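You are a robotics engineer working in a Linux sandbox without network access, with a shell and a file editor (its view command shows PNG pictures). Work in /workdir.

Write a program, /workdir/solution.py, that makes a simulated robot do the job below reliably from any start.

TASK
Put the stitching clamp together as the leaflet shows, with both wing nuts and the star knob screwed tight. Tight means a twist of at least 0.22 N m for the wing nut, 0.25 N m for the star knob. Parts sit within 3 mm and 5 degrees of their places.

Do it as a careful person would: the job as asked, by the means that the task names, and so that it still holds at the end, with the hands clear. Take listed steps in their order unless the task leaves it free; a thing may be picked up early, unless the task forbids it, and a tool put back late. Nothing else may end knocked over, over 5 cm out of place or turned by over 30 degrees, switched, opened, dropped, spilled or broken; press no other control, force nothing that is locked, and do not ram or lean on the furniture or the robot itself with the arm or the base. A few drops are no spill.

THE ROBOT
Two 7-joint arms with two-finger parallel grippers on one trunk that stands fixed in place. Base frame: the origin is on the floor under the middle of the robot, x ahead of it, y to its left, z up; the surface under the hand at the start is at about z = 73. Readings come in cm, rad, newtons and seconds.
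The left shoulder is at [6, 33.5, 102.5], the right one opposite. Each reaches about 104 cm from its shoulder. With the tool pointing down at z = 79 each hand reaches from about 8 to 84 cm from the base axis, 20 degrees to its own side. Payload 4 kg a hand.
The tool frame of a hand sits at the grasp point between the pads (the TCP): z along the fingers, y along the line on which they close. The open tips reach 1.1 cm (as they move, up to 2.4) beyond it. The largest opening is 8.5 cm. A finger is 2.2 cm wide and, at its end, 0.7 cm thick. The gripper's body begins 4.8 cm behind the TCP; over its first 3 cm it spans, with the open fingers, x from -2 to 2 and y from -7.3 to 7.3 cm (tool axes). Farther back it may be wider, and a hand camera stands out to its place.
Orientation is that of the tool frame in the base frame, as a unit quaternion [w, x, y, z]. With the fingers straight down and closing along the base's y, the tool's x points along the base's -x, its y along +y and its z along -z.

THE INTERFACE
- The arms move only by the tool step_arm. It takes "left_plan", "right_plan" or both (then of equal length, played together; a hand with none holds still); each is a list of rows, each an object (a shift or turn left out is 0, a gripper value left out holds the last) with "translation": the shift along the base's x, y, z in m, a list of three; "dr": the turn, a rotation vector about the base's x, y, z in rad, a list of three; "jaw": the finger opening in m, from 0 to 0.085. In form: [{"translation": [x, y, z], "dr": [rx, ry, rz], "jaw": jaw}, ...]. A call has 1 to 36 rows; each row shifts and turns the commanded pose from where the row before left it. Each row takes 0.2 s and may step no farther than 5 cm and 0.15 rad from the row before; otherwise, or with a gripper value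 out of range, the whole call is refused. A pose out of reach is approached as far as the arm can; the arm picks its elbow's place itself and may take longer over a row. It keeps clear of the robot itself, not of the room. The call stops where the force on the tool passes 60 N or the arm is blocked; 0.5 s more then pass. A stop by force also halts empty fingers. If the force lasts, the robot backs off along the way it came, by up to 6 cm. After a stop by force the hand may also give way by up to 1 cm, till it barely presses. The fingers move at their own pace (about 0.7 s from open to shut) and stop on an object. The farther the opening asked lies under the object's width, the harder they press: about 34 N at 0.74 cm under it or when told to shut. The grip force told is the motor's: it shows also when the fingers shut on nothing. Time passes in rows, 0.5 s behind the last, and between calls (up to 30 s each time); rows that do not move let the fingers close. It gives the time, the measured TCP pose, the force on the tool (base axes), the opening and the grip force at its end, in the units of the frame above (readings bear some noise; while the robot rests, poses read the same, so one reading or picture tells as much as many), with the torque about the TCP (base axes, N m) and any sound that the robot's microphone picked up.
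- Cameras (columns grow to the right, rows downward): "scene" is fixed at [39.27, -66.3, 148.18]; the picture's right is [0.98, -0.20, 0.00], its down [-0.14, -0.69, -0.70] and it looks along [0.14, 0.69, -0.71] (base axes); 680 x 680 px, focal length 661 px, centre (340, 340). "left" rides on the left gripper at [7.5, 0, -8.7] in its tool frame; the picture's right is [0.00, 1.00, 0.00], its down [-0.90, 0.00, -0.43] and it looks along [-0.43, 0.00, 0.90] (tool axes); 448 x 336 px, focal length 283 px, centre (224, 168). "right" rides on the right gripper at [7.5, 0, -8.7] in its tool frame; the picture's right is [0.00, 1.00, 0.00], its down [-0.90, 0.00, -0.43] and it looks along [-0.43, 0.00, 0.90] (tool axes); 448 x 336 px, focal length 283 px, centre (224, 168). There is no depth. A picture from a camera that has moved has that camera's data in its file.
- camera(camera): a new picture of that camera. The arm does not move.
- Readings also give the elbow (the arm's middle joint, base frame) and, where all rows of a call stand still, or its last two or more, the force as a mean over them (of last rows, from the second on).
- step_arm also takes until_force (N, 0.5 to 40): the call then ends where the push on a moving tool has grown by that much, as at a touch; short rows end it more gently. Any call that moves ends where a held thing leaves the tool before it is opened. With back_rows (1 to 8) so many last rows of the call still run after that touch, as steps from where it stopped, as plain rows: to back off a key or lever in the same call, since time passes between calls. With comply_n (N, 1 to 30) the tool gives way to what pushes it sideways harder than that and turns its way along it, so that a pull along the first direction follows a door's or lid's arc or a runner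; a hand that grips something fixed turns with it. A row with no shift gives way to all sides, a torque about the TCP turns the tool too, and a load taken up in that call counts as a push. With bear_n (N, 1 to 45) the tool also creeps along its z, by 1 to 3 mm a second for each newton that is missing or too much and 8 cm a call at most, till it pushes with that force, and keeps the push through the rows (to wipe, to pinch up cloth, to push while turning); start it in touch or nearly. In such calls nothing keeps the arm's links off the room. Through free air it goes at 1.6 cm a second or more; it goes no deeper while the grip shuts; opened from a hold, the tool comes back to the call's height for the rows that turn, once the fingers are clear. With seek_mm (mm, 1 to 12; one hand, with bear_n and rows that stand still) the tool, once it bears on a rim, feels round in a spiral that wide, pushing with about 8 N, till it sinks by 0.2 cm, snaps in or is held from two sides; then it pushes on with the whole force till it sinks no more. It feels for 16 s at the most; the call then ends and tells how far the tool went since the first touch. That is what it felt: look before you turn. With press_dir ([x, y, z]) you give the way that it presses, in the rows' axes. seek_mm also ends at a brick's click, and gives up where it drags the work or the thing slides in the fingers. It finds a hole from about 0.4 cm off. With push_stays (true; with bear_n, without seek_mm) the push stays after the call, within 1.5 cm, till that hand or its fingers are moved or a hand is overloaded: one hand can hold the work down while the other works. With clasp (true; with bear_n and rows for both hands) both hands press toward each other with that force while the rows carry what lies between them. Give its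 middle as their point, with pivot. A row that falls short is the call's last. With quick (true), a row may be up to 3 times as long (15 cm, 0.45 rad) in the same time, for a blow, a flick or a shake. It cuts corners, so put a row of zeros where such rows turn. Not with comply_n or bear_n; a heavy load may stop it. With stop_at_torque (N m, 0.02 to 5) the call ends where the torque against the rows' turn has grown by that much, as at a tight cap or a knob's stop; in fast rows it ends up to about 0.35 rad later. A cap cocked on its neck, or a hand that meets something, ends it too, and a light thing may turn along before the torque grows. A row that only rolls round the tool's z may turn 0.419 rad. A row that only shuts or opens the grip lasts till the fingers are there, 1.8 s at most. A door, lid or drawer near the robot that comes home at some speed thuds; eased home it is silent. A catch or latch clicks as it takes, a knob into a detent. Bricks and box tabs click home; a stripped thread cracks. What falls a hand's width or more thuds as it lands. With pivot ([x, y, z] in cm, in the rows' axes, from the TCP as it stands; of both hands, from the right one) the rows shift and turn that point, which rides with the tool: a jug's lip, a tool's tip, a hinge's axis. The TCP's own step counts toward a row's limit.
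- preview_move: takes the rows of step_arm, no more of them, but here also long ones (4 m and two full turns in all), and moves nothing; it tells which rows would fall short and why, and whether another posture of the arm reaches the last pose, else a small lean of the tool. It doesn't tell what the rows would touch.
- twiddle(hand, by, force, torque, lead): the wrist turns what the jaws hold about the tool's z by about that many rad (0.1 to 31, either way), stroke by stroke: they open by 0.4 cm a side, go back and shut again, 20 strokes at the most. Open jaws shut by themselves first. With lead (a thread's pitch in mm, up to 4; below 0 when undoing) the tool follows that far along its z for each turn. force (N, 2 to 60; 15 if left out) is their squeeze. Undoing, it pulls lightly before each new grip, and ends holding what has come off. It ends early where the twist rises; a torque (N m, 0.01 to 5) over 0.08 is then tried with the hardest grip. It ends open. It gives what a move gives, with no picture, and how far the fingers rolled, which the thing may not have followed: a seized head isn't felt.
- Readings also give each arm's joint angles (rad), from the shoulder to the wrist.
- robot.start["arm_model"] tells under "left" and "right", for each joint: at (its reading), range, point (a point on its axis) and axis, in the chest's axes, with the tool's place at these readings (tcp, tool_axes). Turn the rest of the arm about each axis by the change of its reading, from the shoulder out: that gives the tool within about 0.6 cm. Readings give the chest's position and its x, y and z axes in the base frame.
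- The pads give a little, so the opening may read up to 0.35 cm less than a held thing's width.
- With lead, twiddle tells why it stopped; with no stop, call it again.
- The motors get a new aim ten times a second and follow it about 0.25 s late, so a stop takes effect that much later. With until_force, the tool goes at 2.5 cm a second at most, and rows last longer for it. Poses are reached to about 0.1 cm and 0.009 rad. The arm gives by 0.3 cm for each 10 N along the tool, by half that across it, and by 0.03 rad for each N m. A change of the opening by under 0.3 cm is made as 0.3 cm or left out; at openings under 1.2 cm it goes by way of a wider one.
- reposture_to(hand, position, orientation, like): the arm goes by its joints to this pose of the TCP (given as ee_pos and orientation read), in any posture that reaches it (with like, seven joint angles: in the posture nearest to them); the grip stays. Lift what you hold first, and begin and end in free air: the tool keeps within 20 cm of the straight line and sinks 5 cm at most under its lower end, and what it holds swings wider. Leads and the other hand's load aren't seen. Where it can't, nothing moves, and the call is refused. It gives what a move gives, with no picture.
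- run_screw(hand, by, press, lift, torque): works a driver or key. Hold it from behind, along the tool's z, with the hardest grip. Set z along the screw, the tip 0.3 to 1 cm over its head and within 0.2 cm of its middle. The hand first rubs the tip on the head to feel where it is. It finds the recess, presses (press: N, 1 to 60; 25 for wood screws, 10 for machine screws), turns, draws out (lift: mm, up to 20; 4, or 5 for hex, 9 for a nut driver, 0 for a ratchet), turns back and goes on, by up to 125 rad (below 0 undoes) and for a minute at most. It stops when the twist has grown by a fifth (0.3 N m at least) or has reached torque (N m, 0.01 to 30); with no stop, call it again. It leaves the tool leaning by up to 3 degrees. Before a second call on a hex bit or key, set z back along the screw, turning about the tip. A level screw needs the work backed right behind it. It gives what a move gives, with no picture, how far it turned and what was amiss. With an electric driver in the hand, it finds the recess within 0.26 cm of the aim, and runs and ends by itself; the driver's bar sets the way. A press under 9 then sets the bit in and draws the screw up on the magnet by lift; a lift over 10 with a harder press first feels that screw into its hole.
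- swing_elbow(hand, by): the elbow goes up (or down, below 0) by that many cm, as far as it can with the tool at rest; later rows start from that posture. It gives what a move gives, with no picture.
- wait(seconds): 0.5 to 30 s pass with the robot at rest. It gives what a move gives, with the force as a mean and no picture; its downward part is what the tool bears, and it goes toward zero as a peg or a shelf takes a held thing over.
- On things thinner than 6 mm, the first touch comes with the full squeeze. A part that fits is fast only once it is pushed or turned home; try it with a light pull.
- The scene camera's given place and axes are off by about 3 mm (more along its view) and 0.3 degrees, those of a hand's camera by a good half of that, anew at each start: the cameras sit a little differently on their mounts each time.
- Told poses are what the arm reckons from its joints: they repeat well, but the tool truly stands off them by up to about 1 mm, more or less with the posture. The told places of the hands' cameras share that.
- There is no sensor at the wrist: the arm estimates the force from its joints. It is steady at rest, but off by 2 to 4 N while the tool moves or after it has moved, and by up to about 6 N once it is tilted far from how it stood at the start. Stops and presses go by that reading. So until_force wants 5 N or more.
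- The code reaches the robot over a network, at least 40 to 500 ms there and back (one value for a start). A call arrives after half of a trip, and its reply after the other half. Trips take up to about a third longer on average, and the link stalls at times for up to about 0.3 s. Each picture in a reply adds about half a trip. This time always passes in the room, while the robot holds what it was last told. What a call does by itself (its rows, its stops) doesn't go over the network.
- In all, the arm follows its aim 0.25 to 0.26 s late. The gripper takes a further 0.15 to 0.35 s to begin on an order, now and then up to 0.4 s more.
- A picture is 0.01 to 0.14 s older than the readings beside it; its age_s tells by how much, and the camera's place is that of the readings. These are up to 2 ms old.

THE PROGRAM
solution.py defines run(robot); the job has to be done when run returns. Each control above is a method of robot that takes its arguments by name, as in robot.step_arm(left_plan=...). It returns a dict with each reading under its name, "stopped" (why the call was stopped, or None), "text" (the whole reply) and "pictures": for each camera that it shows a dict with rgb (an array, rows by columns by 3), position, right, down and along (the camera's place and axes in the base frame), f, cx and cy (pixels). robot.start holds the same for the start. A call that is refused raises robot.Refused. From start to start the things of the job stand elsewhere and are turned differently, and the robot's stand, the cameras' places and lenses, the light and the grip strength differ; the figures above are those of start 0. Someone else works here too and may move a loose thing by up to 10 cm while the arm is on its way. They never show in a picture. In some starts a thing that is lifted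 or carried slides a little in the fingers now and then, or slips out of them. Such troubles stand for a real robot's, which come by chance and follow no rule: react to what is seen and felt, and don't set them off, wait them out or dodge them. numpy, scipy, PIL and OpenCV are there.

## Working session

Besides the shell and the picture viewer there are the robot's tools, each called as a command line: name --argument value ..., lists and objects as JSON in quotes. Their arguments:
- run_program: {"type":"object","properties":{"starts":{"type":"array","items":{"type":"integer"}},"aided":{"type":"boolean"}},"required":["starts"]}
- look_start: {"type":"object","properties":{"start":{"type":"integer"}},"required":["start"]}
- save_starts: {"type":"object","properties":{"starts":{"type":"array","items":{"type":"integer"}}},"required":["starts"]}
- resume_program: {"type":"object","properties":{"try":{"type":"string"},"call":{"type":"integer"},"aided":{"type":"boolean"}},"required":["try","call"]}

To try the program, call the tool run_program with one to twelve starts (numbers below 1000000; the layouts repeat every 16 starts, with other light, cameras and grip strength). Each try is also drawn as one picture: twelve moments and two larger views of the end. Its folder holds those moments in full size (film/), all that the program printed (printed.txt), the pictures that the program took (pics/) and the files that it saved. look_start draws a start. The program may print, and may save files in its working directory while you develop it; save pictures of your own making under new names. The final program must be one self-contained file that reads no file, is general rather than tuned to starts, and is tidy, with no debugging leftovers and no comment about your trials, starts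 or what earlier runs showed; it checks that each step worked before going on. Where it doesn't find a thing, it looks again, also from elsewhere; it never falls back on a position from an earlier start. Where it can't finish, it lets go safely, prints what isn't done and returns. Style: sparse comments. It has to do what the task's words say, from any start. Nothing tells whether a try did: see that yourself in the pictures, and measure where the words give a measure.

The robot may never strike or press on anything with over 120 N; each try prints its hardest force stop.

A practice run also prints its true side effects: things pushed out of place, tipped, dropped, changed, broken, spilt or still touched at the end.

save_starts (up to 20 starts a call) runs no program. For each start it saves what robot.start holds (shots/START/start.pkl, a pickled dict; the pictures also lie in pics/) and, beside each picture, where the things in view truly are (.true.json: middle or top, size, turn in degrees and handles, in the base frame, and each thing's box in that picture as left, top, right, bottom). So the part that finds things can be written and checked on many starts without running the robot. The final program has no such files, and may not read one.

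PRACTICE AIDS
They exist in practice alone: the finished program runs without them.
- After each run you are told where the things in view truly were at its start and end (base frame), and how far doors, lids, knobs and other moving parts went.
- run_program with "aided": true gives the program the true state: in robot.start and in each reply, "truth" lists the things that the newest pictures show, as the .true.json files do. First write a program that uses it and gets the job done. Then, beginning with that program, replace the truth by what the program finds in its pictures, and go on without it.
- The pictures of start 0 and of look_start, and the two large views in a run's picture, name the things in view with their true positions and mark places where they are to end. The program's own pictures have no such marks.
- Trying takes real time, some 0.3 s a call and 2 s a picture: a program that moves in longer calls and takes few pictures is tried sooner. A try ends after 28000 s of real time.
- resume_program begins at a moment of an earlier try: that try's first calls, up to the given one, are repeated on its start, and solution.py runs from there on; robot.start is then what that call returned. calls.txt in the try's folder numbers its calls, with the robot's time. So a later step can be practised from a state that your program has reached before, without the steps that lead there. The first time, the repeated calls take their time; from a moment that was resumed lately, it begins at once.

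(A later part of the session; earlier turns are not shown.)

View /workdir/v/a.png

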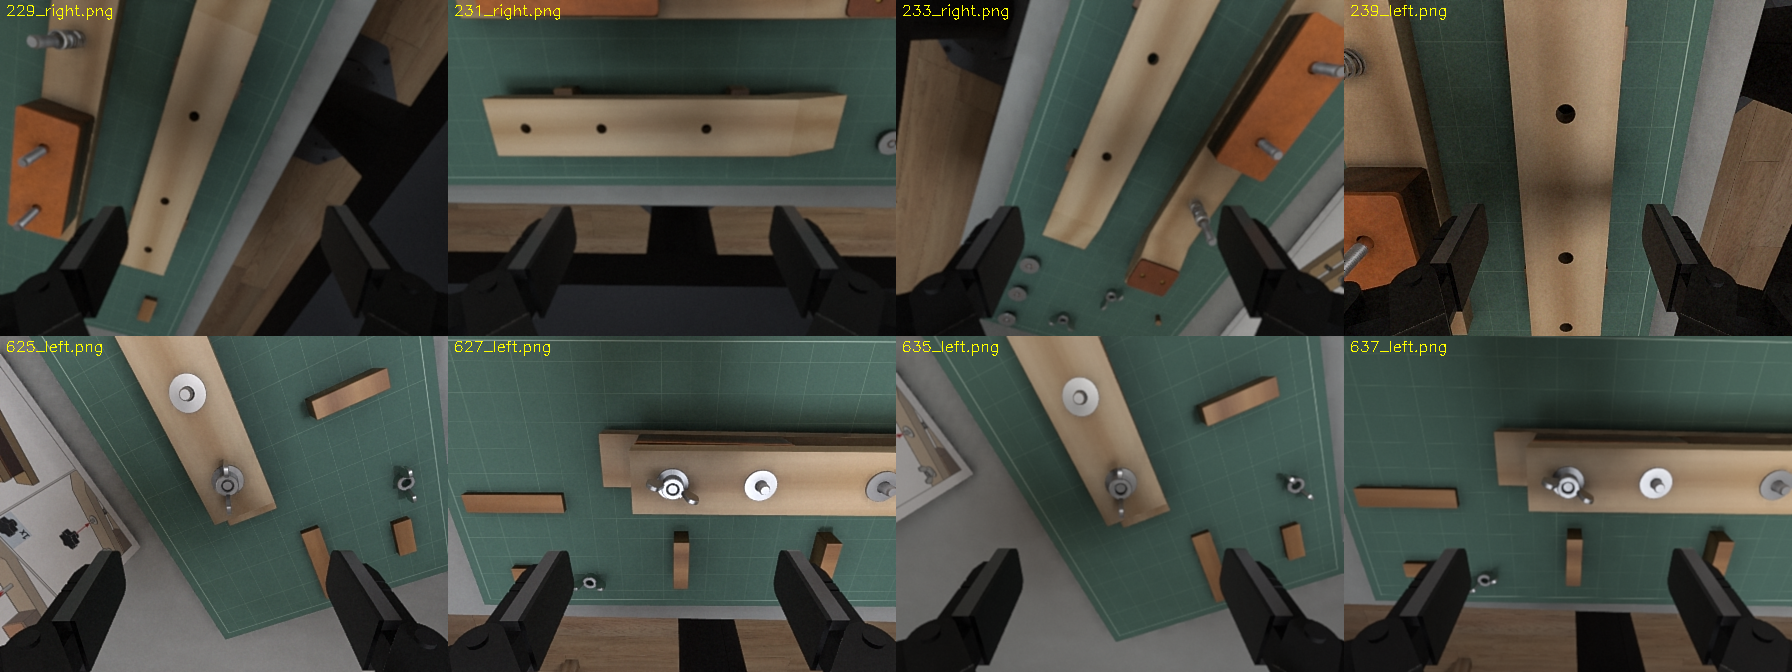

